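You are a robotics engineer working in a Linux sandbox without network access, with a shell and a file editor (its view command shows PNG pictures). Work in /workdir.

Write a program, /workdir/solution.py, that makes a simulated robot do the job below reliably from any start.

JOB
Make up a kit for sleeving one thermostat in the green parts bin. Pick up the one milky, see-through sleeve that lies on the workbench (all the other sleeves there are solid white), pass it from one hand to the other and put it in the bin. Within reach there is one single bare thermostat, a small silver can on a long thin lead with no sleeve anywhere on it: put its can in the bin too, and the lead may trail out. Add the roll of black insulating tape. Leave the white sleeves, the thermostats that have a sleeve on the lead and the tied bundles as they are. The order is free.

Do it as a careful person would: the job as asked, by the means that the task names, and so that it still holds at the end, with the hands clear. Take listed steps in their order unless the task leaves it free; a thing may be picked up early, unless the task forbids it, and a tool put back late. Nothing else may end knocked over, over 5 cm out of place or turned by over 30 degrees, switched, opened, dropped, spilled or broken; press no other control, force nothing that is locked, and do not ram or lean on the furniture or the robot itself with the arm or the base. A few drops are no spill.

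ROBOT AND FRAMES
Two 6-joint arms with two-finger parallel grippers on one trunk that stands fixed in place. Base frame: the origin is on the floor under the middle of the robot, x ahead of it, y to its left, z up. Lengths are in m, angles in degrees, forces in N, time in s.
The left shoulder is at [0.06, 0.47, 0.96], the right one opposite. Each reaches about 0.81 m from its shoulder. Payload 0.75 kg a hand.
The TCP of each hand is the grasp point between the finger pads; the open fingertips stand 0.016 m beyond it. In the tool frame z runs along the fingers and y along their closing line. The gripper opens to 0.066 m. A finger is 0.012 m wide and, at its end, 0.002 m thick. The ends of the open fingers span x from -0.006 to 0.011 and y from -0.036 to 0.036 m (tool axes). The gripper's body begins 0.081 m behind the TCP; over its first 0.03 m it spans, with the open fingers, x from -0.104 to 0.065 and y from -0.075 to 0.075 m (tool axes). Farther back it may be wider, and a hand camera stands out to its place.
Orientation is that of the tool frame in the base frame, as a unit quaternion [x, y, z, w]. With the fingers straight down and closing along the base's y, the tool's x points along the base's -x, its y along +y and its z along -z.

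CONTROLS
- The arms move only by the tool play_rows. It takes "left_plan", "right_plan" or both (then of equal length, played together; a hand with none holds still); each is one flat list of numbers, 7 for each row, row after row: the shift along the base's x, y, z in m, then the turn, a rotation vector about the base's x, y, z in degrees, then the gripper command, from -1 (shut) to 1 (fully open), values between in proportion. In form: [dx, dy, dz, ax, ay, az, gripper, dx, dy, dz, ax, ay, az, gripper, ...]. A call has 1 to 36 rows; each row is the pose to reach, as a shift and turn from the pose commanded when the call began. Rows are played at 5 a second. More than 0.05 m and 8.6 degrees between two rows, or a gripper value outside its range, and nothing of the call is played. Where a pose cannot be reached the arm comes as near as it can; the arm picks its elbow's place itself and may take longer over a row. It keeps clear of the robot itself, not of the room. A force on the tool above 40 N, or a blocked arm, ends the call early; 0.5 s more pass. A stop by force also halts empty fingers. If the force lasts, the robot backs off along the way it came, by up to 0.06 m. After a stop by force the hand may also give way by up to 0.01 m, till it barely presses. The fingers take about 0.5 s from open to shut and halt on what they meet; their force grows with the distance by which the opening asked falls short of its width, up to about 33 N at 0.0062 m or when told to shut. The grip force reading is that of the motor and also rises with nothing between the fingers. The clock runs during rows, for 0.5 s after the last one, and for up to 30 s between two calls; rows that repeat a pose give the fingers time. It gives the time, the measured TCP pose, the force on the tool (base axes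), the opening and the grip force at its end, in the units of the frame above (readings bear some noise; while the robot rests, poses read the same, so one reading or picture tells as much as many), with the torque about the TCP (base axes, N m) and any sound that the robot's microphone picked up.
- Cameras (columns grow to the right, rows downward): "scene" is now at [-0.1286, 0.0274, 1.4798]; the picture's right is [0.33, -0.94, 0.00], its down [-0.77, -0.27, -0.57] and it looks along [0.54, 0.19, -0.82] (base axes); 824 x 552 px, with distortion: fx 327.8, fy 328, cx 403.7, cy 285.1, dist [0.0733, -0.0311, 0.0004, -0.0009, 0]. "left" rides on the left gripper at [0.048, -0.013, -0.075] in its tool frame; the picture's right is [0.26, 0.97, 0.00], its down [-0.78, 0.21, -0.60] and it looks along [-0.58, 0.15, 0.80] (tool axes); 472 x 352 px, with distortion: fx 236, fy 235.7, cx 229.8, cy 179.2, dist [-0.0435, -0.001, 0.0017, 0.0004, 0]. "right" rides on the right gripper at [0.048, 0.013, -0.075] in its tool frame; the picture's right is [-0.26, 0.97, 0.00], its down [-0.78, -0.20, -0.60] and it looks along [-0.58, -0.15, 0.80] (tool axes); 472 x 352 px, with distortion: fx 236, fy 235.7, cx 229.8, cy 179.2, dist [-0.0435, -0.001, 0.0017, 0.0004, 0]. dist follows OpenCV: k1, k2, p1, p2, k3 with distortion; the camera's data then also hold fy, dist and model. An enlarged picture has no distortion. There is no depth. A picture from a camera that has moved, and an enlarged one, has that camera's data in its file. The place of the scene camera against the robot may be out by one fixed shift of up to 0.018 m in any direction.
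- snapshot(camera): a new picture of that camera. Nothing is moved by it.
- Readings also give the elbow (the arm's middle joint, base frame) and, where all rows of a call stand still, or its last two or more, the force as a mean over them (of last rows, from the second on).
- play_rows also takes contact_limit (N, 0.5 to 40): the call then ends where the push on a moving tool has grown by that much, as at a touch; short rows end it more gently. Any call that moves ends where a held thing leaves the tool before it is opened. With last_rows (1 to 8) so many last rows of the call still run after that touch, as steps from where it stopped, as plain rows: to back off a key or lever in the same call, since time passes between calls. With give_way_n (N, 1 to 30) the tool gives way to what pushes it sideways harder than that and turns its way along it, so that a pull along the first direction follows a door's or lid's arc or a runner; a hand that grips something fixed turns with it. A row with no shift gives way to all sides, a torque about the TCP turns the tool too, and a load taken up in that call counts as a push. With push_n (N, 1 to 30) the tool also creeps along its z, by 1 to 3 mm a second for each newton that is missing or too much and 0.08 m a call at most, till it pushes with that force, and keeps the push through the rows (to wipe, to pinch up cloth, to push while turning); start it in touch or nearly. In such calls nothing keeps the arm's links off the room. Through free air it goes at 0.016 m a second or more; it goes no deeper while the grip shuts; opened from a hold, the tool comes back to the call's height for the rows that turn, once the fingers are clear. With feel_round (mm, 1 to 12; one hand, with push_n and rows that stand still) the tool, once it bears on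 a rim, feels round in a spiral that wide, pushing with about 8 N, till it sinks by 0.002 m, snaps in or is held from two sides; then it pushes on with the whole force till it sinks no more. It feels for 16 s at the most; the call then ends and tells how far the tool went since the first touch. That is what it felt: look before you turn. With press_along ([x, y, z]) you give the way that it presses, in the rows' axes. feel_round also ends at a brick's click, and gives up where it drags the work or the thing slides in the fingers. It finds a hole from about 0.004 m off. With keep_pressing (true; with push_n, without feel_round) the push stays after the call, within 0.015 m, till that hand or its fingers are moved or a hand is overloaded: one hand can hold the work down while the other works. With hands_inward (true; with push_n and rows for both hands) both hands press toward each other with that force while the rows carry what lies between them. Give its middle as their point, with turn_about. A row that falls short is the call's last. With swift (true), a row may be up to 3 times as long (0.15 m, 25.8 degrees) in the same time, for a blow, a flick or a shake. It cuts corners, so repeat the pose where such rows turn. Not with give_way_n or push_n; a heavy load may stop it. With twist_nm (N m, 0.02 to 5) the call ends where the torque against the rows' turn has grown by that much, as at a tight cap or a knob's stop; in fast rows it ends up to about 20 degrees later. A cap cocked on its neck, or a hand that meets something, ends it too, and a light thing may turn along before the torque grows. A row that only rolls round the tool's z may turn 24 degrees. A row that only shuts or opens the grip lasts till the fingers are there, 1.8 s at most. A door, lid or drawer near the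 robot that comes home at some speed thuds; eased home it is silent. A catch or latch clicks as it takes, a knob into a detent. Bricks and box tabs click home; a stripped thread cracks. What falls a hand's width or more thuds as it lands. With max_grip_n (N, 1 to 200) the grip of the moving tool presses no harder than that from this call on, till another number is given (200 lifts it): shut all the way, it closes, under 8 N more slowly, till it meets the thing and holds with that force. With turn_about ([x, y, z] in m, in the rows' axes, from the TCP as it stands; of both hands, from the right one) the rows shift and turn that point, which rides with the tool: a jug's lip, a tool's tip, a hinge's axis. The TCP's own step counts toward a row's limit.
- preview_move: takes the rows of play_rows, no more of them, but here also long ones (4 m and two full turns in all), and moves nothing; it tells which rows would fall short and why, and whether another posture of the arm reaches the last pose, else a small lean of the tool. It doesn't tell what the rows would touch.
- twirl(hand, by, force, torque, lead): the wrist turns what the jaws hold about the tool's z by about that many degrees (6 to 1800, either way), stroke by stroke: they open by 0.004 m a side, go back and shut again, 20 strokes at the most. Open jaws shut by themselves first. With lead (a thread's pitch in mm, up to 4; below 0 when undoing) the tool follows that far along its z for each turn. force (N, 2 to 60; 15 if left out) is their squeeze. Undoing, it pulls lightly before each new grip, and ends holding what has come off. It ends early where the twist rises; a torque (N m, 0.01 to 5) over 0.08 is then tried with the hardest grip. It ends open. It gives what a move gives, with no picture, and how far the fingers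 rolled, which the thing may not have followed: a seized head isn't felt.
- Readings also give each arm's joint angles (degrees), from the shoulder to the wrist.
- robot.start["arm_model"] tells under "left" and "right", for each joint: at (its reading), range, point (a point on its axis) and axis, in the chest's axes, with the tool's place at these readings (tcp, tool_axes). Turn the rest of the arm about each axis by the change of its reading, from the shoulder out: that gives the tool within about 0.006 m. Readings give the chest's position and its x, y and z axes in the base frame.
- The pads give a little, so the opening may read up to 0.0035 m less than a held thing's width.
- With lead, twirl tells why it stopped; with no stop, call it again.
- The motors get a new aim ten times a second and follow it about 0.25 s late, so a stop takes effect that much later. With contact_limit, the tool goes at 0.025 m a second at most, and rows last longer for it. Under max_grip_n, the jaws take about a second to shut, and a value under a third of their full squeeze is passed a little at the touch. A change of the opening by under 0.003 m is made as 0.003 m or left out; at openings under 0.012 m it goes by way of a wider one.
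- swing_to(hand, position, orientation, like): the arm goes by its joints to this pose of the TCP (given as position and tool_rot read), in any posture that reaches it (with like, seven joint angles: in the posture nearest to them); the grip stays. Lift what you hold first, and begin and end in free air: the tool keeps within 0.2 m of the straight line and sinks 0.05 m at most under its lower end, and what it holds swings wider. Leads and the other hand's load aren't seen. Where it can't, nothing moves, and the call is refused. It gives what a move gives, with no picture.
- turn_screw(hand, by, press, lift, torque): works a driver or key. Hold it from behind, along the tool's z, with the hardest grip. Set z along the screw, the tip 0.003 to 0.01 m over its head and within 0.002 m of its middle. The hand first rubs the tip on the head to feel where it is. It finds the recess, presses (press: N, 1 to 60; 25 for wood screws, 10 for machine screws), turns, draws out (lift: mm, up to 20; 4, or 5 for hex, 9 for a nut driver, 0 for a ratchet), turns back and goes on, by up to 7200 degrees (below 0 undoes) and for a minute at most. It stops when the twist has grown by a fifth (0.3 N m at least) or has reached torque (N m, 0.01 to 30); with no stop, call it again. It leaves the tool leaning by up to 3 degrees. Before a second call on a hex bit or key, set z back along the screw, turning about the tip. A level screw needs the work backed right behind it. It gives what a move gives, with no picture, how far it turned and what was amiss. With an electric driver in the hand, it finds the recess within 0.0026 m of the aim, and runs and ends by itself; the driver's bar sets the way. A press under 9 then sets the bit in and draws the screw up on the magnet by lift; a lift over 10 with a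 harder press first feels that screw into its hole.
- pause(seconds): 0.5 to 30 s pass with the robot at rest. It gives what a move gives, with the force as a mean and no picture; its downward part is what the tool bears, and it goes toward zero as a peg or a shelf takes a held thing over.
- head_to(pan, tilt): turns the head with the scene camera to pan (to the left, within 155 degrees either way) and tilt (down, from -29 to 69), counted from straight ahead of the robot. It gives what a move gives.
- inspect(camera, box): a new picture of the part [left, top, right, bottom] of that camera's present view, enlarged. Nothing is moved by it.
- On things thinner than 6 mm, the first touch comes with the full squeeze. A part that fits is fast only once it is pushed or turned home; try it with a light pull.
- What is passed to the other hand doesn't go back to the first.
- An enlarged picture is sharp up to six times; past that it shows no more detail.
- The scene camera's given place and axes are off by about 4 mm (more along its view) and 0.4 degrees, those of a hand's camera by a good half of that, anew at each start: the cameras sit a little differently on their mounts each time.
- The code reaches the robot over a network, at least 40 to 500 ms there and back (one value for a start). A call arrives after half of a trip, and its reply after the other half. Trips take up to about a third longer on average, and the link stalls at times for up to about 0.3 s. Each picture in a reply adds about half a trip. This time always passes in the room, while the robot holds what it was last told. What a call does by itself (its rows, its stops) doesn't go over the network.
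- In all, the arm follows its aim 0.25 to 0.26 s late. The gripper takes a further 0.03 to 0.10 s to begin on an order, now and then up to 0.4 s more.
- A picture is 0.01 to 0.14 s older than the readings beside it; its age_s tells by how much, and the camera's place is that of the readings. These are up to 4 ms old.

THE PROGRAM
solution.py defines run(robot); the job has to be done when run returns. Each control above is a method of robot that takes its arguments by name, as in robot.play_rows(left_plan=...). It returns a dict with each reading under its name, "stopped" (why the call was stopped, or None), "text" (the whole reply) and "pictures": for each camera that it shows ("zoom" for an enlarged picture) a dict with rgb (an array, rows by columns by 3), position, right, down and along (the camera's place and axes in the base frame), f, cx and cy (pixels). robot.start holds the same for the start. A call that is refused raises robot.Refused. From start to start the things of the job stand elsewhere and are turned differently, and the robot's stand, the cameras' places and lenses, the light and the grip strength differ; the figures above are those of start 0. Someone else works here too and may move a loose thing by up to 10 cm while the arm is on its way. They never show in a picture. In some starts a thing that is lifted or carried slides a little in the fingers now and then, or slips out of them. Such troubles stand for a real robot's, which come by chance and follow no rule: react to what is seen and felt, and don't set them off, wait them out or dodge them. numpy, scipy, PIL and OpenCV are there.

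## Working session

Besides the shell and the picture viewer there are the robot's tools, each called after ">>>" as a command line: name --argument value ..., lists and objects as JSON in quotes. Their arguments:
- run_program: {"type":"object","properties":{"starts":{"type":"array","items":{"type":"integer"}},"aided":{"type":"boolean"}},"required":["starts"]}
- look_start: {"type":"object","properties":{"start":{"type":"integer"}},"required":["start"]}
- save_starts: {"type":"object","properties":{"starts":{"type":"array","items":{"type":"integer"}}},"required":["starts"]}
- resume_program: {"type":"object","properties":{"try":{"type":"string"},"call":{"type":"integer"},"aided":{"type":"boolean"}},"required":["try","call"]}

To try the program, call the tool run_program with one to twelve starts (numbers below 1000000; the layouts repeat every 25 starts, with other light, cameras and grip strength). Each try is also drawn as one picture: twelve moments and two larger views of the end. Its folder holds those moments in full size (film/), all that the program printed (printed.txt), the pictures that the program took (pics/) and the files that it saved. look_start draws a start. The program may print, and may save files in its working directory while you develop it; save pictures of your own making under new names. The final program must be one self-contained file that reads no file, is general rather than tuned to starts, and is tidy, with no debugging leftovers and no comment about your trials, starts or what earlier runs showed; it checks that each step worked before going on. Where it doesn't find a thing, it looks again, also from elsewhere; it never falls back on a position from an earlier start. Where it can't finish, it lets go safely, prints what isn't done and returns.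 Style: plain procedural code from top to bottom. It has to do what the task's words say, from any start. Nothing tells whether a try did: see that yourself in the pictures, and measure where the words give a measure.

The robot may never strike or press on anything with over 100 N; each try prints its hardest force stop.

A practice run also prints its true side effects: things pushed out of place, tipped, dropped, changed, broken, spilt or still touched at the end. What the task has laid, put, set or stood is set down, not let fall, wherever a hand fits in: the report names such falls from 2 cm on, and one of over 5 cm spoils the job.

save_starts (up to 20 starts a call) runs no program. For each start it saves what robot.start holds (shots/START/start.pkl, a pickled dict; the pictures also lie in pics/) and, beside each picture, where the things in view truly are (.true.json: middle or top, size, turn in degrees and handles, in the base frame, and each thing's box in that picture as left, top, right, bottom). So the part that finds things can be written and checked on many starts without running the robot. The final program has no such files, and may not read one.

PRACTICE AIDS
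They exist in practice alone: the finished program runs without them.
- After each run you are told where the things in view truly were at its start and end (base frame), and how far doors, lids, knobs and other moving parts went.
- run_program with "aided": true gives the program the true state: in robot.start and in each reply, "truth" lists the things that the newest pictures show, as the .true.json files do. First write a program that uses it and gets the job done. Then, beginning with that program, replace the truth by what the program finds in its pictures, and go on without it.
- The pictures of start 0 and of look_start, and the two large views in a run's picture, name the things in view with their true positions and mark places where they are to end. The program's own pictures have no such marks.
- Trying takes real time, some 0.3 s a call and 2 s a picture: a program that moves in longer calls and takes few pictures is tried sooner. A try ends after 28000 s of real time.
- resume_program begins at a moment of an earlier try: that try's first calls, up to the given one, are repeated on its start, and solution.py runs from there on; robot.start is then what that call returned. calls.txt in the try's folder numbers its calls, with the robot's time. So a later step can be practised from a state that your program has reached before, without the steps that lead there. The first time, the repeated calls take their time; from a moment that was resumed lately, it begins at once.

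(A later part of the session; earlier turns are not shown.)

```bash
cd /workdir && cat src/b_pics.py src/c_match.py
```

```text
# ---------------------------------------------------------------- pictures

def as_view(picture):
    """A picture with its camera's data in the form that is used here."""
    axes = np.column_stack([picture["right"], picture["down"], picture["along"]])
    return {"rgb": np.asarray(picture["rgb"], np.float32),
            "place": np.array(picture["position"], float),
            "axes": Rotation.from_matrix(axes).as_matrix(),
            "focal": np.array([picture["f"], picture.get("fy", picture["f"])], float),
            "centre": np.array([picture["cx"], picture["cy"]], float),
            "dist": np.array(picture.get("dist", np.zeros(5)), float)}


def project(view, points):
    """Pixels of points; those far outside the field of view get -1000."""
    local = (np.asarray(points) - view["place"]) @ view["axes"]
    depth = np.maximum(local[..., 2], 1e-4)
    x, y = local[..., 0] / depth, local[..., 1] / depth
    k1, k2, p1, p2, k3 = view["dist"]
    square = np.minimum(x * x + y * y, 3.0)
    radial = 1 + square * (k1 + square * (k2 + square * k3))
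    pixels = np.stack([x * radial + 2 * p1 * x * y + p2 * (square + 2 * x * x),
                       y * radial + 2 * p2 * x * y + p1 * (square + 2 * y * y)], -1)
    return np.where(square[..., None] < 3.0, pixels * view["focal"] + view["centre"], -1000.0)


def rays(view, pixels):
    """Unit rays through pixels, in the camera's own axes."""
    if len(pixels) == 0:
        return np.zeros((0, 3))
    flat = (np.asarray(pixels, float) - view["centre"]) / view["focal"]
    flat = cv2.undistortPoints(flat.reshape(-1, 1, 2), np.eye(3), view["dist"]).reshape(-1, 2)
    return unit(np.column_stack([flat, np.ones(len(flat))]))


def sample(image, pixels):
    """Image values at pixels given as (column, row); zero outside."""
    pixels = np.asarray(pixels, np.float32)
    grid = pixels.reshape(-1, 1, 2) if pixels.ndim != 3 else pixels
    values = cv2.remap(image, grid[..., 0], grid[..., 1], cv2.INTER_LINEAR)
    return values.reshape(pixels.shape[:-1] + image.shape[2:])


def blur(image, sigma):
    return cv2.GaussianBlur(image.astype(np.float32), (0, 0), sigma)


def disc(size):
    return cv2.getStructuringElement(cv2.MORPH_ELLIPSE, (size, size))


def grow(mask, size):
    return cv2.dilate(mask.astype(np.uint8), disc(size)) > 0


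def cell_place(cells, height):
    """Places in the room of map cells given as (column, row)."""
    flat = MAP_CORNER - np.asarray(cells)[..., ::-1] * CELL
    return np.concatenate([flat, np.full(flat.shape[:-1] + (1,), height)], -1)


def place_cell(points):
    return ((MAP_CORNER - np.asarray(points)[..., :2]) / CELL)[..., ::-1]


def stitch(tiles):
    """Join enlarged pictures of one camera pose into one, with their exposures matched."""
    focal = tiles[0]["focal"]
    low = np.min([-t["centre"] / t["focal"] for t in tiles], 0) * focal
    high = np.max([(t["rgb"].shape[1::-1] - t["centre"]) / t["focal"] for t in tiles], 0) * focal
    size = tuple(int(n) for n in np.ceil(high - low))
    total, weight = np.zeros(size[::-1] + (3,), np.float32), np.zeros(size[::-1], np.float32)
    for tile in tiles:
        scale = focal / tile["focal"]
        matrix = np.column_stack([np.diag(scale), -low - scale * tile["centre"]])
        inside = np.pad(np.ones(np.subtract(tile["rgb"].shape[:2], 4), np.uint8), 2)
        share = cv2.warpAffine(cv2.distanceTransform(inside, cv2.DIST_L1, 3), matrix, size)
        glare = np.clip(tile["rgb"].min(2, keepdims=True) - 245, 0, 10) / 10
        rgb = cv2.warpAffine(tile["rgb"] * (1 + 0.2 * glare), matrix, size, flags=cv2.INTER_CUBIC)
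        both = (share > 1) & (weight > 1) & (rgb.min(2) > 40) & (rgb.max(2) < 200)
        if both.sum() > 200:
            rgb *= np.median(total[both] / weight[both, None] / rgb[both], 0)
        total += rgb * share[..., None]
        weight += share
    return dict(tiles[0], rgb=total / np.maximum(weight, 1e-6)[..., None], centre=-low, usable=weight > 0)


def green_share(rgb):
    """How much greener than red and blue a colour is, as a share of its green."""
    return (rgb[..., 1] - np.maximum(rgb[..., 0], rgb[..., 2])) / (rgb[..., 1] + 8)


def top_view(view, height):
    """The picture laid onto a level plane, and the cells in which it is of use."""
    cells = np.stack(np.meshgrid(np.arange(MAP_SHAPE[1]), np.arange(MAP_SHAPE[0])), -1)
    points = cell_place(cells, height)
    pixels = project(view, points)
    reach = np.linalg.norm(points - view["place"], axis=-1)
    footprint = reach ** 2 / max(view["place"][2] - height, 1e-3) / view["focal"][0]
    usable = (sample(view["usable"].astype(np.float32), pixels) > 0.99) & (footprint < 0.003)
    return sample(blur(view["rgb"], 0.6), pixels), usable


def relief(view):
    """Top view as brightness over that of the bare bench nearby, and where it holds."""
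    rgb, usable = top_view(view, BENCH + 0.0015)
    usable &= ~grow(green_share(blur(rgb, 1)) > 0.22, 5)
    grey = rgb.mean(2)
    if usable.sum() < 500:
        return np.zeros_like(grey), usable
    spread = blur(grey * usable, 8) / np.maximum(blur(usable, 8), 1e-3)
    filled = np.where(usable, grey, spread)
    plain = cv2.medianBlur(np.clip(filled, 0, 255).astype(np.uint8), 31)
    plain = np.clip(blur(plain, 3), 0.6 * np.median(grey[usable]), 1.35 * np.median(grey[usable]))
    return np.where(usable, grey / np.maximum(plain, 1) - 1, 0).astype(np.float32), usable


def centre_lines(bright, usable, sigma):
    """Cells on the middle of thin bright things, and the normals there."""
    smooth = blur(np.maximum(bright, 0), sigma)
    d_row, d_col = np.gradient(smooth)
    row_row, row_col = np.gradient(d_row)
    col_col = np.gradient(d_col, axis=1)
    mean, split = (row_row + col_col) / 2, np.hypot((col_col - row_row) / 2, row_col)
    across, along = mean - split, mean + split
    rows, cols = np.nonzero((across * sigma ** 2 < -0.06) & (np.abs(along) < -0.4 * across)
                            & ~grow(~usable, 7))
    angle = np.arctan2(2 * row_col[rows, cols], (col_col - row_row)[rows, cols]) / 2 + np.pi / 2
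    normals = np.column_stack([np.cos(angle), np.sin(angle)])
    offset = -(d_col[rows, cols] * normals[:, 0] + d_row[rows, cols] * normals[:, 1]) / across[rows, cols]
    on_line = np.abs(offset) < 0.55
    return (np.column_stack([cols, rows]) + offset[:, None] * normals)[on_line], normals[on_line]


# ---------------------------------------------------------------- the bin

def bin_outline_rays(view):
    """Rays through the outline of the bin's green."""
    rgb = blur(view["rgb"], 0.8)
    share = green_share(rgb)
    green = cv2.morphologyEx(((share > 0.25) & view["usable"]).astype(np.uint8), cv2.MORPH_OPEN, disc(3))
    green = cv2.morphologyEx(green, cv2.MORPH_CLOSE, disc(5 + int(view["focal"][0] / 275)))
    outlines = cv2.findContours(green, cv2.RETR_EXTERNAL, cv2.CHAIN_APPROX_NONE)[0]
    areas = [cv2.contourArea(outline) for outline in outlines]
    outlines = [o[:, 0] for o, area in zip(outlines, areas) if area > max(0.2 * max(areas), 300)]
    if not outlines:
        return np.zeros((0, 3))
    pixels = np.vstack(outlines)
    pixels = pixels[~grow(np.pad(~view["usable"], 1, constant_values=True), 13)[pixels[:, 1] + 1, pixels[:, 0] + 1]]
    pixels = pixels[::max(1, len(pixels) // 300)]
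    if len(pixels) == 0:
        return np.zeros((0, 3))
    d_row, d_col = np.gradient(blur(green, 2))
    outward = -unit(np.column_stack([d_col[pixels[:, 1], pixels[:, 0]], d_row[pixels[:, 1], pixels[:, 0]]]))
    steps = np.arange(-4, 4.1, 0.5)
    excess = rgb[..., 1] - (rgb[..., 0] + rgb[..., 2]) / 2
    profile = sample(excess, pixels[:, None] + steps[:, None] * outward[:, None])
    fall = np.maximum(-np.diff(profile, axis=1), 0) ** 3 + 1e-6
    offset = fall @ (steps[1:] - 0.25) / fall.sum(1)
    return rays(view, pixels + offset[:, None] * outward)


def bin_hull():
    """Corners, edges and the faces beside each edge of the bin's outside, in its own frame."""
    points = []
    for height, inset in ((0.001, 0.002), (BIN_HEIGHT, 0.0)):
        x, y = BIN_LENGTH / 2 - inset, BIN_WIDTH / 2 - inset
        points += corners([-x, x], [0.004 - y, y - 0.004], [height]) + corners([0.004 - x, x - 0.004], [-y, y], [height])
    points = np.array(points)
    hull = ConvexHull(points)
    edges = [(*np.delete(face, k), i, j) for i, face in enumerate(hull.simplices)
             for k, j in enumerate(hull.neighbors[i])
             if i < j and hull.equations[i, :3] @ hull.equations[j, :3] < 0.99999]
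    return points, np.array(edges), hull.equations


BIN_HULL = bin_hull()


def outline_miss(eye, directions, bin_pose):
    """Angle (rad) by which rays from the eye pass outside the bin's outline."""
    points, edges, faces = BIN_HULL
    eye = (eye - bin_pose[0]) @ bin_pose[1]
    seen = faces[:, :3] @ eye + faces[:, 3] > 0
    edges = edges[seen[edges[:, 2]] != seen[edges[:, 3]]]
    if len(edges) == 0:
        return np.full(len(directions), -1.0)
    normals = unit(np.cross(points[edges[:, 0]] - eye, points[edges[:, 1]] - eye))
    normals *= np.sign(normals @ (eye - points.mean(0)))[:, None]
    return (directions @ bin_pose[1] @ normals.T).max(1)


def find_bin(view, lift=None):
    """The bin's pose, and the lift by which the camera is higher than told; None if it isn't seen."""
    directions = bin_outline_rays(view) @ view["axes"].T
    if len(directions) < 100:
        return None
    middle = directions.mean(0)
    guess = view["place"] + middle * (BENCH + BIN_HEIGHT / 2 - view["place"][2]) / middle[2]
    usual, leeway = (0.0, 0.02) if lift is None else (lift, 0.00002)

    def pose_of(x):
        return np.array([x[0], x[1], BENCH]), turn([0, 0, x[2]])

    def misses(x):
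        eye = view["place"] + (usual + x[3] * leeway) * UP
        return np.append(outline_miss(eye, directions, pose_of(x)) * 1000, x[3])

    scale = [0.01, 0.01, 3, 0.5]
    fits = [least_squares(misses, [guess[0], guess[1], yaw, 0], loss="soft_l1", x_scale=scale)
            for yaw in (-45, 0, 45)]
    best = least_squares(misses, min(fits, key=lambda fit: fit.cost).x, loss="cauchy", x_scale=scale).x
    if np.mean(np.abs(misses(best)) < 2) < 0.55:
        return None
    return pose_of(best), usual + best[3] * leeway

# ---------------------------------------------------------------- matching a hand's picture to the map

def clear_of_fingers(view, tool, opening):
    """Pixels of a hand's picture that its own fingers don't cover."""
    covered = np.zeros(view["rgb"].shape[:2], np.uint8)
    for side in (-1, 1):
        points = finger_corners(opening, side)
        for part in (points[:8], points[4:]):
            local = (part @ tool[1].T + tool[0] - view["place"]) @ view["axes"]
            pixels = local[:, :2] / np.maximum(local[:, 2:], 0.004) * view["focal"] + view["centre"]
            cv2.fillConvexPoly(covered, cv2.convexHull(pixels.astype(np.int32)), 1)
    return ~grow(covered, 19)


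def bulky(bright, usable):
    """Cells of things that are too broad to be a lead or a sleeve."""
    odd = ((np.abs(blur(bright, 0.7)) > 0.22) & usable).astype(np.uint8)
    return cv2.morphologyEx(cv2.morphologyEx(odd, cv2.MORPH_CLOSE, disc(3)), cv2.MORPH_OPEN, disc(13)) > 0


def flat_lines(bright, usable):
    """Centre lines of the leads and sleeves that lie flat on the bench."""
    cells, normals = centre_lines(bright, usable, 1.8)
    keep = sample((~grow(bulky(bright, usable), 13)).astype(np.float32), cells) > 0.5 if len(cells) else []
    return cells[keep], normals[keep]


def on_plane(place, directions, height):
    """Where rays from a place meet a level plane."""
    down = np.minimum(directions[..., 2:], -0.02)
    return place + directions * (height - place[..., 2:]) / down


def match_to_map(view, pivot, chart, doubt):
    """Find the change of the camera's pose that lays its picture on the map.

    The change is a shift and a turn about the pivot, and doubt is its covariance. Returns the
    change, the doubt that is left, and which points of the lines and of the bin's outline fit.
    Points of the outline that lie within the bin come from what covers it, and are left out.
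    """
    height = BENCH + 0.0015
    cells, normals = flat_lines(*relief(view))
    pick = slice(None, None, max(1, len(cells) // 400))
    cells, normals = cells[pick], normals[pick]
    points = cell_place(cells, height)
    line_rays = unit(points - view["place"]) @ view["axes"]
    reach = np.linalg.norm(points - view["place"], axis=1)
    slack = 0.5 + 1.5 * reach ** 2 / (view["place"][2] - height) / view["focal"][0] / CELL
    rim_rays = bin_outline_rays(view)
    pose = view["place"], view["axes"]
    root = np.linalg.cholesky(doubt)

    def line_cells(guess):
        place, axes = nudged(pose, root @ guess, pivot)
        return place_cell(on_plane(place, line_rays @ axes.T, height))

    def rim_misses(guess):
        place, axes = nudged(pose, root @ guess, pivot)
        return outline_miss(place, rim_rays @ axes.T, chart["bin"]) * view["focal"][0] / 1.5

    def pair(guess):
        found = line_cells(guess)
        nearest = chart["tree"].query(np.column_stack([found, heading_code(normals)]))[1]
        return nearest, np.linalg.norm(found - chart["cells"][nearest], axis=1)

    def misses(guess, nearest, paired):
        across = np.sum((line_cells(guess) - chart["cells"][nearest]) * chart["normals"][nearest], 1)
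        return np.concatenate([(across / slack)[paired], rim_misses(guess)])

    def refine(guess):
        for gate in (10, 6, 3, 2):
            nearest, gap = pair(guess)
            paired = gap < gate * slack
            for _ in range(2):
                miss = misses(guess, nearest, paired)
                slope = np.column_stack([misses(guess + step, nearest, paired) - miss
                                         for step in np.eye(6) * 0.01]) * 100
                weight = 0.1 / (1 + (3 * miss / gate) ** 2) ** 2
                left = np.linalg.inv(slope.T @ (slope * weight[:, None]) + np.eye(6))
                guess = guess - left @ (slope.T @ (weight * miss) + guess)
        lines, rim = pair(guess)[1] / slack, rim_misses(guess)
        merit = np.exp(-np.concatenate([lines, rim]) ** 2 / 4).sum() - 3 * guess @ guess
        return merit, root @ guess, root @ left @ root.T, lines < 2, rim[rim > -2] < 2

    starts = [np.zeros(6)]
    if len(line_rays) > 20:
        trials = np.random.default_rng(0).normal(size=(6000, 6))
        changes = trials @ root.T
        rotations = turn(changes[:, 3:])
        places = pivot + changes[:, :3] + rotations @ (pose[0] - pivot)
        some = slice(None, None, max(1, len(line_rays) // 100))
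        found = on_plane(places[:, None], line_rays[some] @ np.swapaxes(rotations @ pose[1], 1, 2), height)
        closeness = sample(chart["closeness"], place_cell(found)) @ (1 / slack[some])
        starts += list(trials[np.argsort(-closeness)[:12]])
    return max((refine(start) for start in starts), key=lambda result: result[0])[1:]


def heading_code(normals):
    """Two numbers that are alike for lines that run alike."""
    return 5 * np.column_stack([normals[:, 0] ** 2 - normals[:, 1] ** 2, 2 * normals[:, 0] * normals[:, 1]])


def describe(view, bin_pose, others=()):
    """A chart of what a picture shows on the bench. What is found in it has to agree with the other charts."""
    bright, usable = relief(view)
    cells, normals = flat_lines(bright, usable)
    heights = np.where(bulky(bright, usable), 0.02, np.where(bright > 0.3, 0.005, 0.0)).astype(np.float32)
    return {"view": view, "bin": bin_pose, "bright": bright, "usable": usable,
            "cells": cells, "normals": normals, "heights": heights, "others": others}


def make_chart(view, lift=None):
    """The map of the bench from the head camera's picture; None if the bin isn't in it."""
    found = find_bin(view, lift)
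    if found is None:
        return None
    chart = describe(dict(view, place=view["place"] + found[1] * UP), found[0])
    cells, drawn = chart["cells"], np.ones(MAP_SHAPE, np.uint8)
    drawn[cells[:, 1].round().astype(int), cells[:, 0].round().astype(int)] = 0
    return dict(chart, lift=found[1],
                tree=cKDTree(np.column_stack([cells, heading_code(chart["normals"])])),
                closeness=np.exp(-cv2.distanceTransform(drawn, cv2.DIST_L2, 3) / 4))
```

```bash
cd /workdir && cat src/d_find.py src/e_arm.py
```

```text
# ---------------------------------------------------------------- finding the things

def circle(count):
    angles = np.linspace(0, 2 * np.pi, count, endpoint=False)
    return np.column_stack([np.cos(angles), np.sin(angles)])


def over_bin(bin_pose, point):
    return np.all(np.abs((point - bin_pose[0]) @ bin_pose[1])[:2] < [BIN_LENGTH / 2, BIN_WIDTH / 2])


def find_tape(chart):
    """The middle of the roll's top on the bench, told by its tan core in a black ring; None if it isn't seen."""
    rgb, usable = top_view(chart["view"], BENCH + TAPE_HEIGHT)
    grey, warmth = blur(rgb.mean(2), 0.6), rgb[..., 0] - rgb[..., 2]
    radius = np.hypot(*np.mgrid[-32:33, -32:33]) * CELL
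    core = (np.abs(radius - TAPE_CORE + 0.0015) < 0.0015).astype(np.float32)
    roll = (np.abs(radius - TAPE_CORE - 0.006) < 0.004).astype(np.float32)
    kernel = core / core.sum() - roll / roll.sum()
    score = np.minimum(cv2.filter2D(grey, -1, kernel), 2 * cv2.filter2D(warmth, -1, kernel))
    spokes, steps = circle(48), np.arange(13, 25.1, 0.5)
    for _ in range(12):
        middle = np.array(np.unravel_index(np.argmax(score), score.shape)[::-1], float)
        cv2.circle(score, tuple(int(n) for n in middle), 5, 0, -1)
        cells = middle + steps[:, None] * spokes[:, None]
        profile = sample(grey, cells)
        fall = np.maximum(profile[:, :-2] - profile[:, 2:], 0) ** 4 + 1e-6
        edge = middle + (fall @ steps[1:-1] / fall.sum(1))[:, None] * spokes
        good = ((sample(usable.astype(np.float32), cells).min(1) > 0.99)
                & (profile.max(1) > 1.5 * profile[:, -4:].mean(1)))
        if good.sum() < 24:
            continue
        fit = least_squares(lambda x: np.linalg.norm(edge[good] - x[:2], axis=1) - x[2],
                            [*middle, TAPE_CORE / CELL], loss="cauchy", f_scale=0.5)
        top = cell_place(fit.x[:2], BENCH + TAPE_HEIGHT)
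        if (np.sum(np.abs(fit.fun) < 1) >= 24 and abs(fit.x[2] * CELL - TAPE_CORE) < 0.0025
                and not over_bin(chart["bin"], top)):
            return top
    return None


def cross_section(bright, cells, normals):
    """Peak brightness and width (m) of the lines at these cells, and whether bare bench flanks them."""
    profile = sample(bright, cells[:, None] + np.arange(-6, 6.1, 0.25)[:, None] * normals[:, None])
    peak = profile[:, 20:29].max(1)
    above = profile > 0.4 * peak[:, None]
    count = np.cumprod(above[:, 24:], 1).sum(1) + np.cumprod(above[:, 23::-1], 1).sum(1)
    return peak, count * CELL / 4, profile[:, [0, -1]].max(1) < 0.25 * peak


def within_reach(points):
    return np.min([np.linalg.norm((points - shoulder)[..., :2], axis=-1) for shoulder in SHOULDER.values()], 0) < 0.76


def beyond_ends(points):
    """For both ends of a line on the bench, a patch of points (along, across) just past it."""
    patches = []
    for end, inner in ((points[0], points[4]), (points[-1], points[-5])):
        outward = unit(end - inner)
        patches.append(end + np.linspace(0.007, 0.017, 5)[:, None, None] * outward
                       + np.linspace(-0.004, 0.004, 9)[:, None] * np.cross(UP, outward))
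    return np.vstack(patches)


def may_be_sleeve(chart, points):
    """Whether all that a chart shows along these points is broad enough for a sleeve, and ends with them."""
    cells = place_cell(points)
    peak, width, _ = cross_section(chart["bright"], cells, unit(np.gradient(cells, axis=0))[:, ::-1] * [1, -1])
    in_sight = sample(chart["usable"].astype(np.float32), cells) > 0.99
    amiss = in_sight & ((peak < 0.25) | (width < 0.0033))
    goes_on = sample(chart["bright"], place_cell(beyond_ends(points))).max(1).reshape(2, 5).min(1) > 0.2
    note("sleeve?", points[20], amiss.sum(), in_sight.sum(), goes_on * 1.0)  # DEV
    return amiss.sum() <= 0.3 * in_sight.sum() and not goes_on.any()


def find_sleeve(chart):
    """Points along the milky sleeve: as broad as the white ones, but dimmer, and with two free ends."""
    cells, normals = centre_lines(chart["bright"], chart["usable"], 1.8)
    if len(cells) < 50:
        return None
    peak, width, free = cross_section(chart["bright"], cells, normals)
    broad = free & (peak > 0.3) & (width > 0.0033) & (width < 0.007)
    if broad.sum() < 50:
        return None
    shade = sample(top_view(chart["view"], BENCH + SLEEVE_RADIUS)[0].mean(2), cells)
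    white = broad & (shade > 0.9 * np.percentile(shade[broad], 90))
    shade, peak = shade / np.median(shade[white]), peak / np.median(peak[white])
    milky = broad & (shade < 0.82) & (peak > 0.33) & (peak < 1.2) & within_reach(cell_place(cells, BENCH))
    if milky.sum() < 40:
        return None
    cells, normals = np.vstack([cells[milky]] * 2), np.vstack([normals[milky], -normals[milky]])
    lengthwise = np.linspace(-0.5, 0.5, 41)[:, None] * SLEEVE_LENGTH
    bow = SLEEVE_BOW * (2 * lengthwise / SLEEVE_LENGTH) ** 2
    tangents = normals[:, ::-1] * [1, -1]
    arcs = cells[:, None] + (lengthwise * tangents[:, None] + bow * normals[:, None]) / CELL
    gaps, nearest = cKDTree(cells).query(arcs)
    dimness = 1.5 - np.median(np.tile(shade[milky], 2)[nearest], 1)
    for best in np.argsort(-dimness * np.exp(-gaps ** 2 / 8).sum(1))[:60]:
        if np.mean(gaps[best] < 2.5) < 0.6:
            continue
        local = (cells - cells[best]) @ np.column_stack([tangents[best], normals[best]]) * CELL
        local = local[cKDTree(arcs[best]).query(cells)[0] < 4]
        slid = lengthwise + np.linspace(-0.015, 0.015, 31)[:, None, None]
        sideways = np.polyval(np.polyfit(local[:, 0], local[:, 1], 2), slid)
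        curves = cells[best] + (slid * tangents[best] + sideways * normals[best]) / CELL
        cover = np.minimum(sample(chart["bright"], curves), 0.5).sum(1)
        points = cell_place(curves[np.argmax(cover)], BENCH + SLEEVE_RADIUS)
        ends_seen = sample(chart["usable"].astype(np.float32), place_cell(beyond_ends(points))).mean() > 0.45
        if ends_seen and all(may_be_sleeve(other, points) for other in (chart, *chart["others"])):
            return points
    return None


def follow(bright, tree, normals, start, heading):
    """The line cells met on the way from a start, going straight through crossings."""
    cells, path = tree.data, [start]
    while len(path) < 250:
        near = np.array(tree.query_ball_point(cells[path[-1]], 25))
        offsets = cells[near] - cells[path[-1]]
        ahead, aside = offsets @ heading, np.abs(offsets @ [heading[1], -heading[0]])
        askew = np.abs(normals[near] @ heading)
        between = sample(bright, cells[path[-1]] + np.linspace(0, 1, 12)[:, None] * offsets[:, None])
        fits = (ahead > 2) & (aside < 1.2 + 0.3 * ahead) & (askew < 0.55) & (np.sort(between)[:, 2] > 0.15)
        if not fits.any():
            break
        path.append(near[np.argmin(np.where(fits, ahead + 3 * aside + 10 * askew, np.inf))])
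        tangent = normals[path[-1], ::-1] * [1, -1]
        heading = unit(heading + 0.7 * tangent * np.sign(tangent @ heading))


def resample(points, step):
    """Points at even steps along a path."""
    way = np.concatenate([[0], np.cumsum(np.linalg.norm(np.diff(points, axis=0), axis=1))])
    return np.column_stack([np.interp(np.arange(0, way[-1] + 1e-9, step), way, column) for column in points.T])


def fit_can(view, middle, heading, leeway):
    """Fit the can's box to a picture's edges, near a middle and a level heading of its lead.

    Returns the share of the box's edges that show, its middle, and its axes (lead, across, up).
    """
    shade = np.log(blur(view["rgb"].mean(2), 0.9) + 10)
    slopes = np.dstack(np.gradient(shade)[::-1])
    signs = np.array([(a, b) for a in (-1, 1) for b in (-1, 1)])
    best = 0.0, None, None
    for size in (CAN_SIZE, CAN_SIZE[[0, 2, 1]]):
        for spread, swings in ((leeway, np.arange(-24, 25, 8)), (0.002, np.arange(-6, 7, 2))):
            if spread == leeway:
                centre, axes = np.array([*middle[:2], BENCH + size[2] / 2]), np.column_stack([heading, np.cross(UP, heading), UP])
            steps = np.linspace(-spread, spread, 2 * int(spread / 0.0012) + 3)
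            centres = centre + np.array(corners(steps, steps, [0]))
            results = []
            for turned in turn(np.outer(swings, UP)) @ axes:
                eye = (view["place"] - centre) @ turned
                ends = []
                for along in range(3):
                    others = [axis for axis in range(3) if axis != along]
                    for sign in signs[np.any(signs * eye[others] > size[others] / 2, 1)]:
                        ends.append(np.insert(np.tile(sign, (5, 1)).astype(float), along, np.linspace(-0.7, 0.7, 5), 1))
                pixels = project(view, centres[:, None, None] + (np.array(ends) * size / 2) @ turned.T)
                tangents = unit(pixels[:, :, -1:] - pixels[:, :, :1])
                slope = sample(slopes, pixels.reshape(len(centres), -1, 2)).reshape(pixels.shape)
                across = np.abs(slope[..., 0] * tangents[..., 1] - slope[..., 1] * tangents[..., 0])
                strength = np.maximum(across - np.abs(np.sum(slope * tangents, -1)), 0)
                shares = np.mean(strength / (strength + 0.025), (1, 2))
                results.append((shares.max(), centres[shares.argmax()], turned))
            share, centre, axes = max(results, key=lambda result: result[0])
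        if share > best[0]:
            best = share, centre, axes, size
    return best


def leads_with_cans(chart):
    """The thin lines that end in something of a can's size.

    Each is given by its points from that end on, the share of it that is thin, whether
    there is a sleeve on it, and the share of the can's surroundings that is taken up.
    """
    bright = chart["bright"]
    cells, normals = centre_lines(bright, chart["usable"], 1.2)
    if len(cells) == 0:
        return []
    peak, width, free = cross_section(bright, cells, normals)
    thin = free & (peak > 0.3) & (width < 0.0034)
    sleeved = free & (width > 0.0038)
    tree = cKDTree(cells)
    smooth = blur(bright, 0.8)
    marked = ((np.hypot(*np.gradient(smooth)) > 0.04) | (np.abs(smooth) > 0.15)).astype(np.float32)
    block = np.array(corners(range(8, 20, 2), (-8, -6, 6, 8), [0]), float)[:, :2]
    leads, visited = [], np.zeros(len(cells), bool)
    for seed in np.flatnonzero(thin & within_reach(cell_place(cells, BENCH))):
        if visited[seed]:
            continue
        tangent = normals[seed, ::-1] * [1, -1]
        chain = np.concatenate([follow(bright, tree, normals, seed, -tangent)[::-1],
                                follow(bright, tree, normals, seed, tangent)[1:]])
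        visited[np.concatenate(tree.query_ball_point(cells[chain], 2.5)).astype(int)] = True
        for ends in (chain[thin[chain]], chain[thin[chain]][::-1]):
            if len(ends) < 8 or np.linalg.norm(cells[ends[0]] - cells[ends[4]]) > 30:
                continue
            outward = unit(cells[ends[0]] - cells[ends[4]])
            ahead = sample(marked, cells[ends[0]] + block @ [outward, [outward[1], -outward[0]]]).mean()
            around = sample(marked, cells[ends[0]] + 12 * outward + 30 * circle(40)).mean()
            if ahead > 0.6 and around < 0.45 and within_reach(cell_place(cells[ends[0]], BENCH)):
                path = follow(bright, tree, normals, ends[0], -outward)
                leads.append((cell_place(resample(cells[path], 1.0), BENCH), thin[path].mean(),
                              np.convolve(sleeved[path], np.ones(10)).max() >= 8, around))
    return leads


def find_thermostat(chart):
    """The bare thermostat's can (middle, axes, size) and the first part of its lead; None if it isn't seen."""
    view, best, best_score = chart["view"], None, 90.0
    others = [lead[0] for other in chart["others"] for lead, _, sleeved, _ in leads_with_cans(other) if sleeved]
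    for lead, thin, sleeved, around in leads_with_cans(chart):
        if sleeved or len(lead) < 120 or thin < 0.5 or any(np.linalg.norm(lead[0] - end) < 0.02 for end in others):
            continue
        heading = unit(lead[15] - lead[0])
        start = lead[0] + (view["place"] - lead[0]) * CAN_SIZE[2] / 2 / (view["place"][2] - BENCH)
        share, *can = fit_can(view, start - 0.01 * heading, heading, 0.012)
        score = min(len(lead), 250) * thin * (share - around / 2)
        note(lead[0], 'around %.2f' % around, len(lead), 'thin %.2f share %.2f score %.0f' % (thin, share, score))  # DEV
        if share > 0.4 and score > best_score:
            best, best_score = (*can, lead), score
    return best


def line_evidence(view, points):
    """How much each point looks like part of a bright line in a hand's picture (0 to 1), and if it is in sight."""
    grey = view["rgb"].mean(2)
    ridge = blur(grey, 1.0) / (cv2.medianBlur(grey.astype(np.uint8), 31) + 5.0) - 1
    pixels = project(view, points)
    return np.clip(sample(ridge, pixels) / 0.6, 0, 1), sample(view["usable"].astype(np.float32), pixels) > 0.99


def floor_picture(view, bin_pose):
    """The bin's floor in a hand's picture, cell by cell, as log colours against its own green; and where it shows."""
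    xs, ys = (np.arange(-half, half, CELL) for half in FLOOR_HALF)
    points = np.reshape(corners(xs, ys, [BIN_FLOOR + 0.003]), (len(xs), len(ys), 3))
    pixels = project(view, bin_pose[0] + points @ bin_pose[1].T)
    rgb, usable = sample(blur(view["rgb"], 0.7), pixels), sample(view["usable"].astype(np.float32), pixels) > 0.99
    green = usable & (green_share(rgb) > 0.2)
    colours = np.log(rgb + 15)
    return colours - (np.median(colours[green], 0) if green.any() else 0), usable


def newly_covered(before, after, breadth):
    """The cells of the floor that are covered by something new, less green than the floor nearby and at least so broad."""
    beyond = np.maximum(after[0] - cv2.dilate(before[0], disc(7)), cv2.erode(before[0], disc(7)) - after[0])
    greenness = np.where(after[1], after[0][..., 1] - after[0][..., ::2].max(2), 0)
    dull = cv2.morphologyEx(greenness, cv2.MORPH_BLACKHAT, disc(51)) > 0.15
    changed = ((beyond.max(2) > 0.2) & dull & before[1] & after[1]).astype(np.uint8)
    changed = cv2.morphologyEx(cv2.morphologyEx(changed, cv2.MORPH_CLOSE, disc(3)), cv2.MORPH_OPEN, disc(round(breadth / CELL)))
    keep_floor(before, after, changed)  # DEV
    return changed


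# ---------------------------------------------------------------- moving the arms

def read_pose(job, hand):
    reading = job["reading"]
    return np.array(reading[hand + "_position"]), Rotation.from_quat(reading[hand + "_tool_rot"]).as_matrix()


def opening_of(job, hand):
    return job["reading"][hand + "_opening"]


def holds(job, hand):
    """Whether the hand has its load. A lead is too thin to show in the opening."""
    load = job[hand]["load"]
    return load is not None and (load["dangles"] or opening_of(job, hand) > 0.0006)


def true_pose(hand, error, joints):
    """Where on the map the tool is when its joints read so."""
    return nudged(forward(hand, joints + error[:6]), error[6:])


def tool_now(job, hand):
    return true_pose(hand, job[hand]["error"], inverse(hand, *read_pose(job, hand)))


def joints_for(job, hand, place, axes):
    """The joint readings at which the tool has this pose on the map."""
    error = job[hand]["error"]
    return inverse(hand, place - error[6:9], turn(-error[9:]) @ axes) - error[:6]


def command_for(hand, joints, way):
    """The pose to command so that the soft joints, moving this way, come to rest at these angles."""
    place, axes = forward(hand, joints)
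    out = np.linalg.norm((place - HAND * axes[:, 2] - SHOULDER[hand])[:2]) / 0.55
    friction = np.array([0.15, 0.47 + 0.7 * out, 0.4, 0.12, 0.2, 0.17])
    sag = np.array([0, 1.72 * out, 0.28, 0, 0.15 * np.hypot(axes[0, 2], axes[1, 2]), 0])
    return forward(hand, joints + way * friction - sag)


def take_bearings(job, hand):
    """Start the arm's bookkeeping afresh from where it rests."""
    joints = inverse(hand, *read_pose(job, hand))
    job[hand].update(joints=joints, way=np.zeros(6), trim=np.zeros(6), command=command_for(hand, joints, np.zeros(6)))


def track_through(hand, stops, step):
    """Joint angles at small steps (m, and as many times 200 degrees) through these stops."""
    track = []
    for start, end in zip(stops, stops[1:]):
        poses = [forward(hand, joints) for joints in np.linspace(start, end, 9)]
        longest = max(max(np.linalg.norm(b[0] - a[0]), np.linalg.norm(turn_vector(b[1] @ a[1].T)) / 200)
                      for a, b in zip(poses, poses[1:]))
        track += list(np.linspace(start, end, int(8 * longest / step) + 2)[1:])
    return track


def move(job, routes, step=0.022, touching=False):
    """Take each hand through its list of joint angles and let it settle; False if it was stopped."""
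    tracks = {hand: track_through(hand, [job[hand]["joints"], *route], step) for hand, route in routes.items()}
    count = max(len(track) for track in tracks.values()) + 3
    for first in range(0, count, 36):
        plans = {}
        for hand, track in tracks.items():
            arm, rows = job[hand], []
            origin = arm["command"]
            for row in range(first, min(first + 36, count)):
                joints = track[min(row, len(track) - 1)]
                change = joints - arm["joints"]
                arm.update(joints=joints, way=np.where(np.abs(change) > 0.03, np.sign(change), arm["way"]))
                change = change_between(arm["command"], nudged(command_for(hand, joints, arm["way"]), arm["trim"]))
                size = max(1, np.linalg.norm(change[:3]) / 0.045, np.linalg.norm(change[3:]) / 8)
                arm["command"] = nudged(arm["command"], change / size)
                rows += [*change_between(origin, arm["command"]), arm["grip"]]
            plans[hand + "_plan"] = [float(value) for value in rows]
        job["reading"] = job["robot"].play_rows(**plans)
        if job["reading"]["stopped"]:
            print("STOP", job["reading"]["stopped"][8:62], end=" ")  # DEV
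            for hand in tracks:
                take_bearings(job, hand)
                if f"({hand} hand): the held thing left" in job["reading"]["stopped"]:
                    job[hand]["load"] = None
            return False
    for hand in tracks:
        wanted, got = forward(hand, job[hand]["joints"]), read_pose(job, hand)
        note("move", hand, job["reading"]["clock"], (got[0] - wanted[0]) * 1000, turn_vector(got[1] @ wanted[1].T), opening_of(job, hand), touching, "F %.0f" % np.linalg.norm(job["reading"][hand + "_ft_force"]))  # DEV
        if not touching:
            job[hand]["trim"] += 0.6 * change_between(got, wanted)
    return True


def move_to(job, hand, *poses, step=0.022, touching=False):
    return move(job, {hand: [joints_for(job, hand, *pose) for pose in poses]}, step, touching)


def set_grip(job, hand, opening):
    """Open or shut the fingers, and give the opening that they come to."""
    job[hand]["grip"] = float(np.clip(2 * opening / FULL_OPENING - 1, -1, 1))
    job["reading"] = job["robot"].play_rows(**{hand + "_plan": ([0.0] * 6 + [job[hand]["grip"]]) * 3})
    note("grip", hand, job["reading"]["clock"], opening, opening_of(job, hand), job["reading"][hand + "_grip_force"], job["reading"]["stopped"])  # DEV
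    return opening_of(job, hand)


def look(job, hand):
    """Take the hand's picture and correct the hand's place by it. Returns the view, placed on the map."""
    arm = job[hand]
    given = as_view(job["robot"].snapshot(camera=hand)["pictures"][hand])
    read = read_pose(job, hand)
    joints = inverse(hand, *read)

    def placed():
        tool = true_pose(hand, arm["error"], joints)
        rotation = tool[1] @ read[1].T
        view = dict(given, place=tool[0] + rotation @ (given["place"] - read[0]), axes=rotation @ given["axes"])
        return tool, dict(view, usable=clear_of_fingers(view, tool, opening_of(job, hand)))

    tool, view = placed()
    slope = np.column_stack([change_between(tool, true_pose(hand, arm["error"] + step, joints))
                             for step in np.eye(12) * 0.001]) * 1000
    arm["doubt"] = arm["doubt"] + np.diag(DOUBT_PER_LOOK ** 2)
    doubt = slope @ arm["doubt"] @ slope.T
    change, doubt_left, lines, rim = match_to_map(view, tool[0], job["chart"], doubt)
    fits, misfits = lines.sum() + rim.sum(), np.sum(~lines) + np.sum(~rim)
    bin_amiss = np.sum(~rim) > 20 + 0.25 * len(rim)
    matched = not bin_amiss and (rim.sum() > min(80, 25 + 10 * np.sum(~rim)) or fits > max(60, 0.8 * misfits))
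    if matched:
        gain = arm["doubt"] @ slope.T @ np.linalg.inv(doubt)
        arm["error"] = arm["error"] + gain @ change
        arm["error"][6:] += change_between(true_pose(hand, arm["error"], joints), nudged(tool, change))
        arm["doubt"] = arm["doubt"] - gain @ (doubt - doubt_left) @ gain.T
    note("look", hand, matched, change[:3] * 1000, change[3:], np.sqrt(np.diag(doubt_left))[:3] * 1000, f"{lines.sum()}/{len(lines)} {rim.sum()}/{len(rim)}")  # DEV
    keep_view(job, hand, placed())  # DEV
    return dict(placed()[1], matched=matched, bin_amiss=bin_amiss)
```

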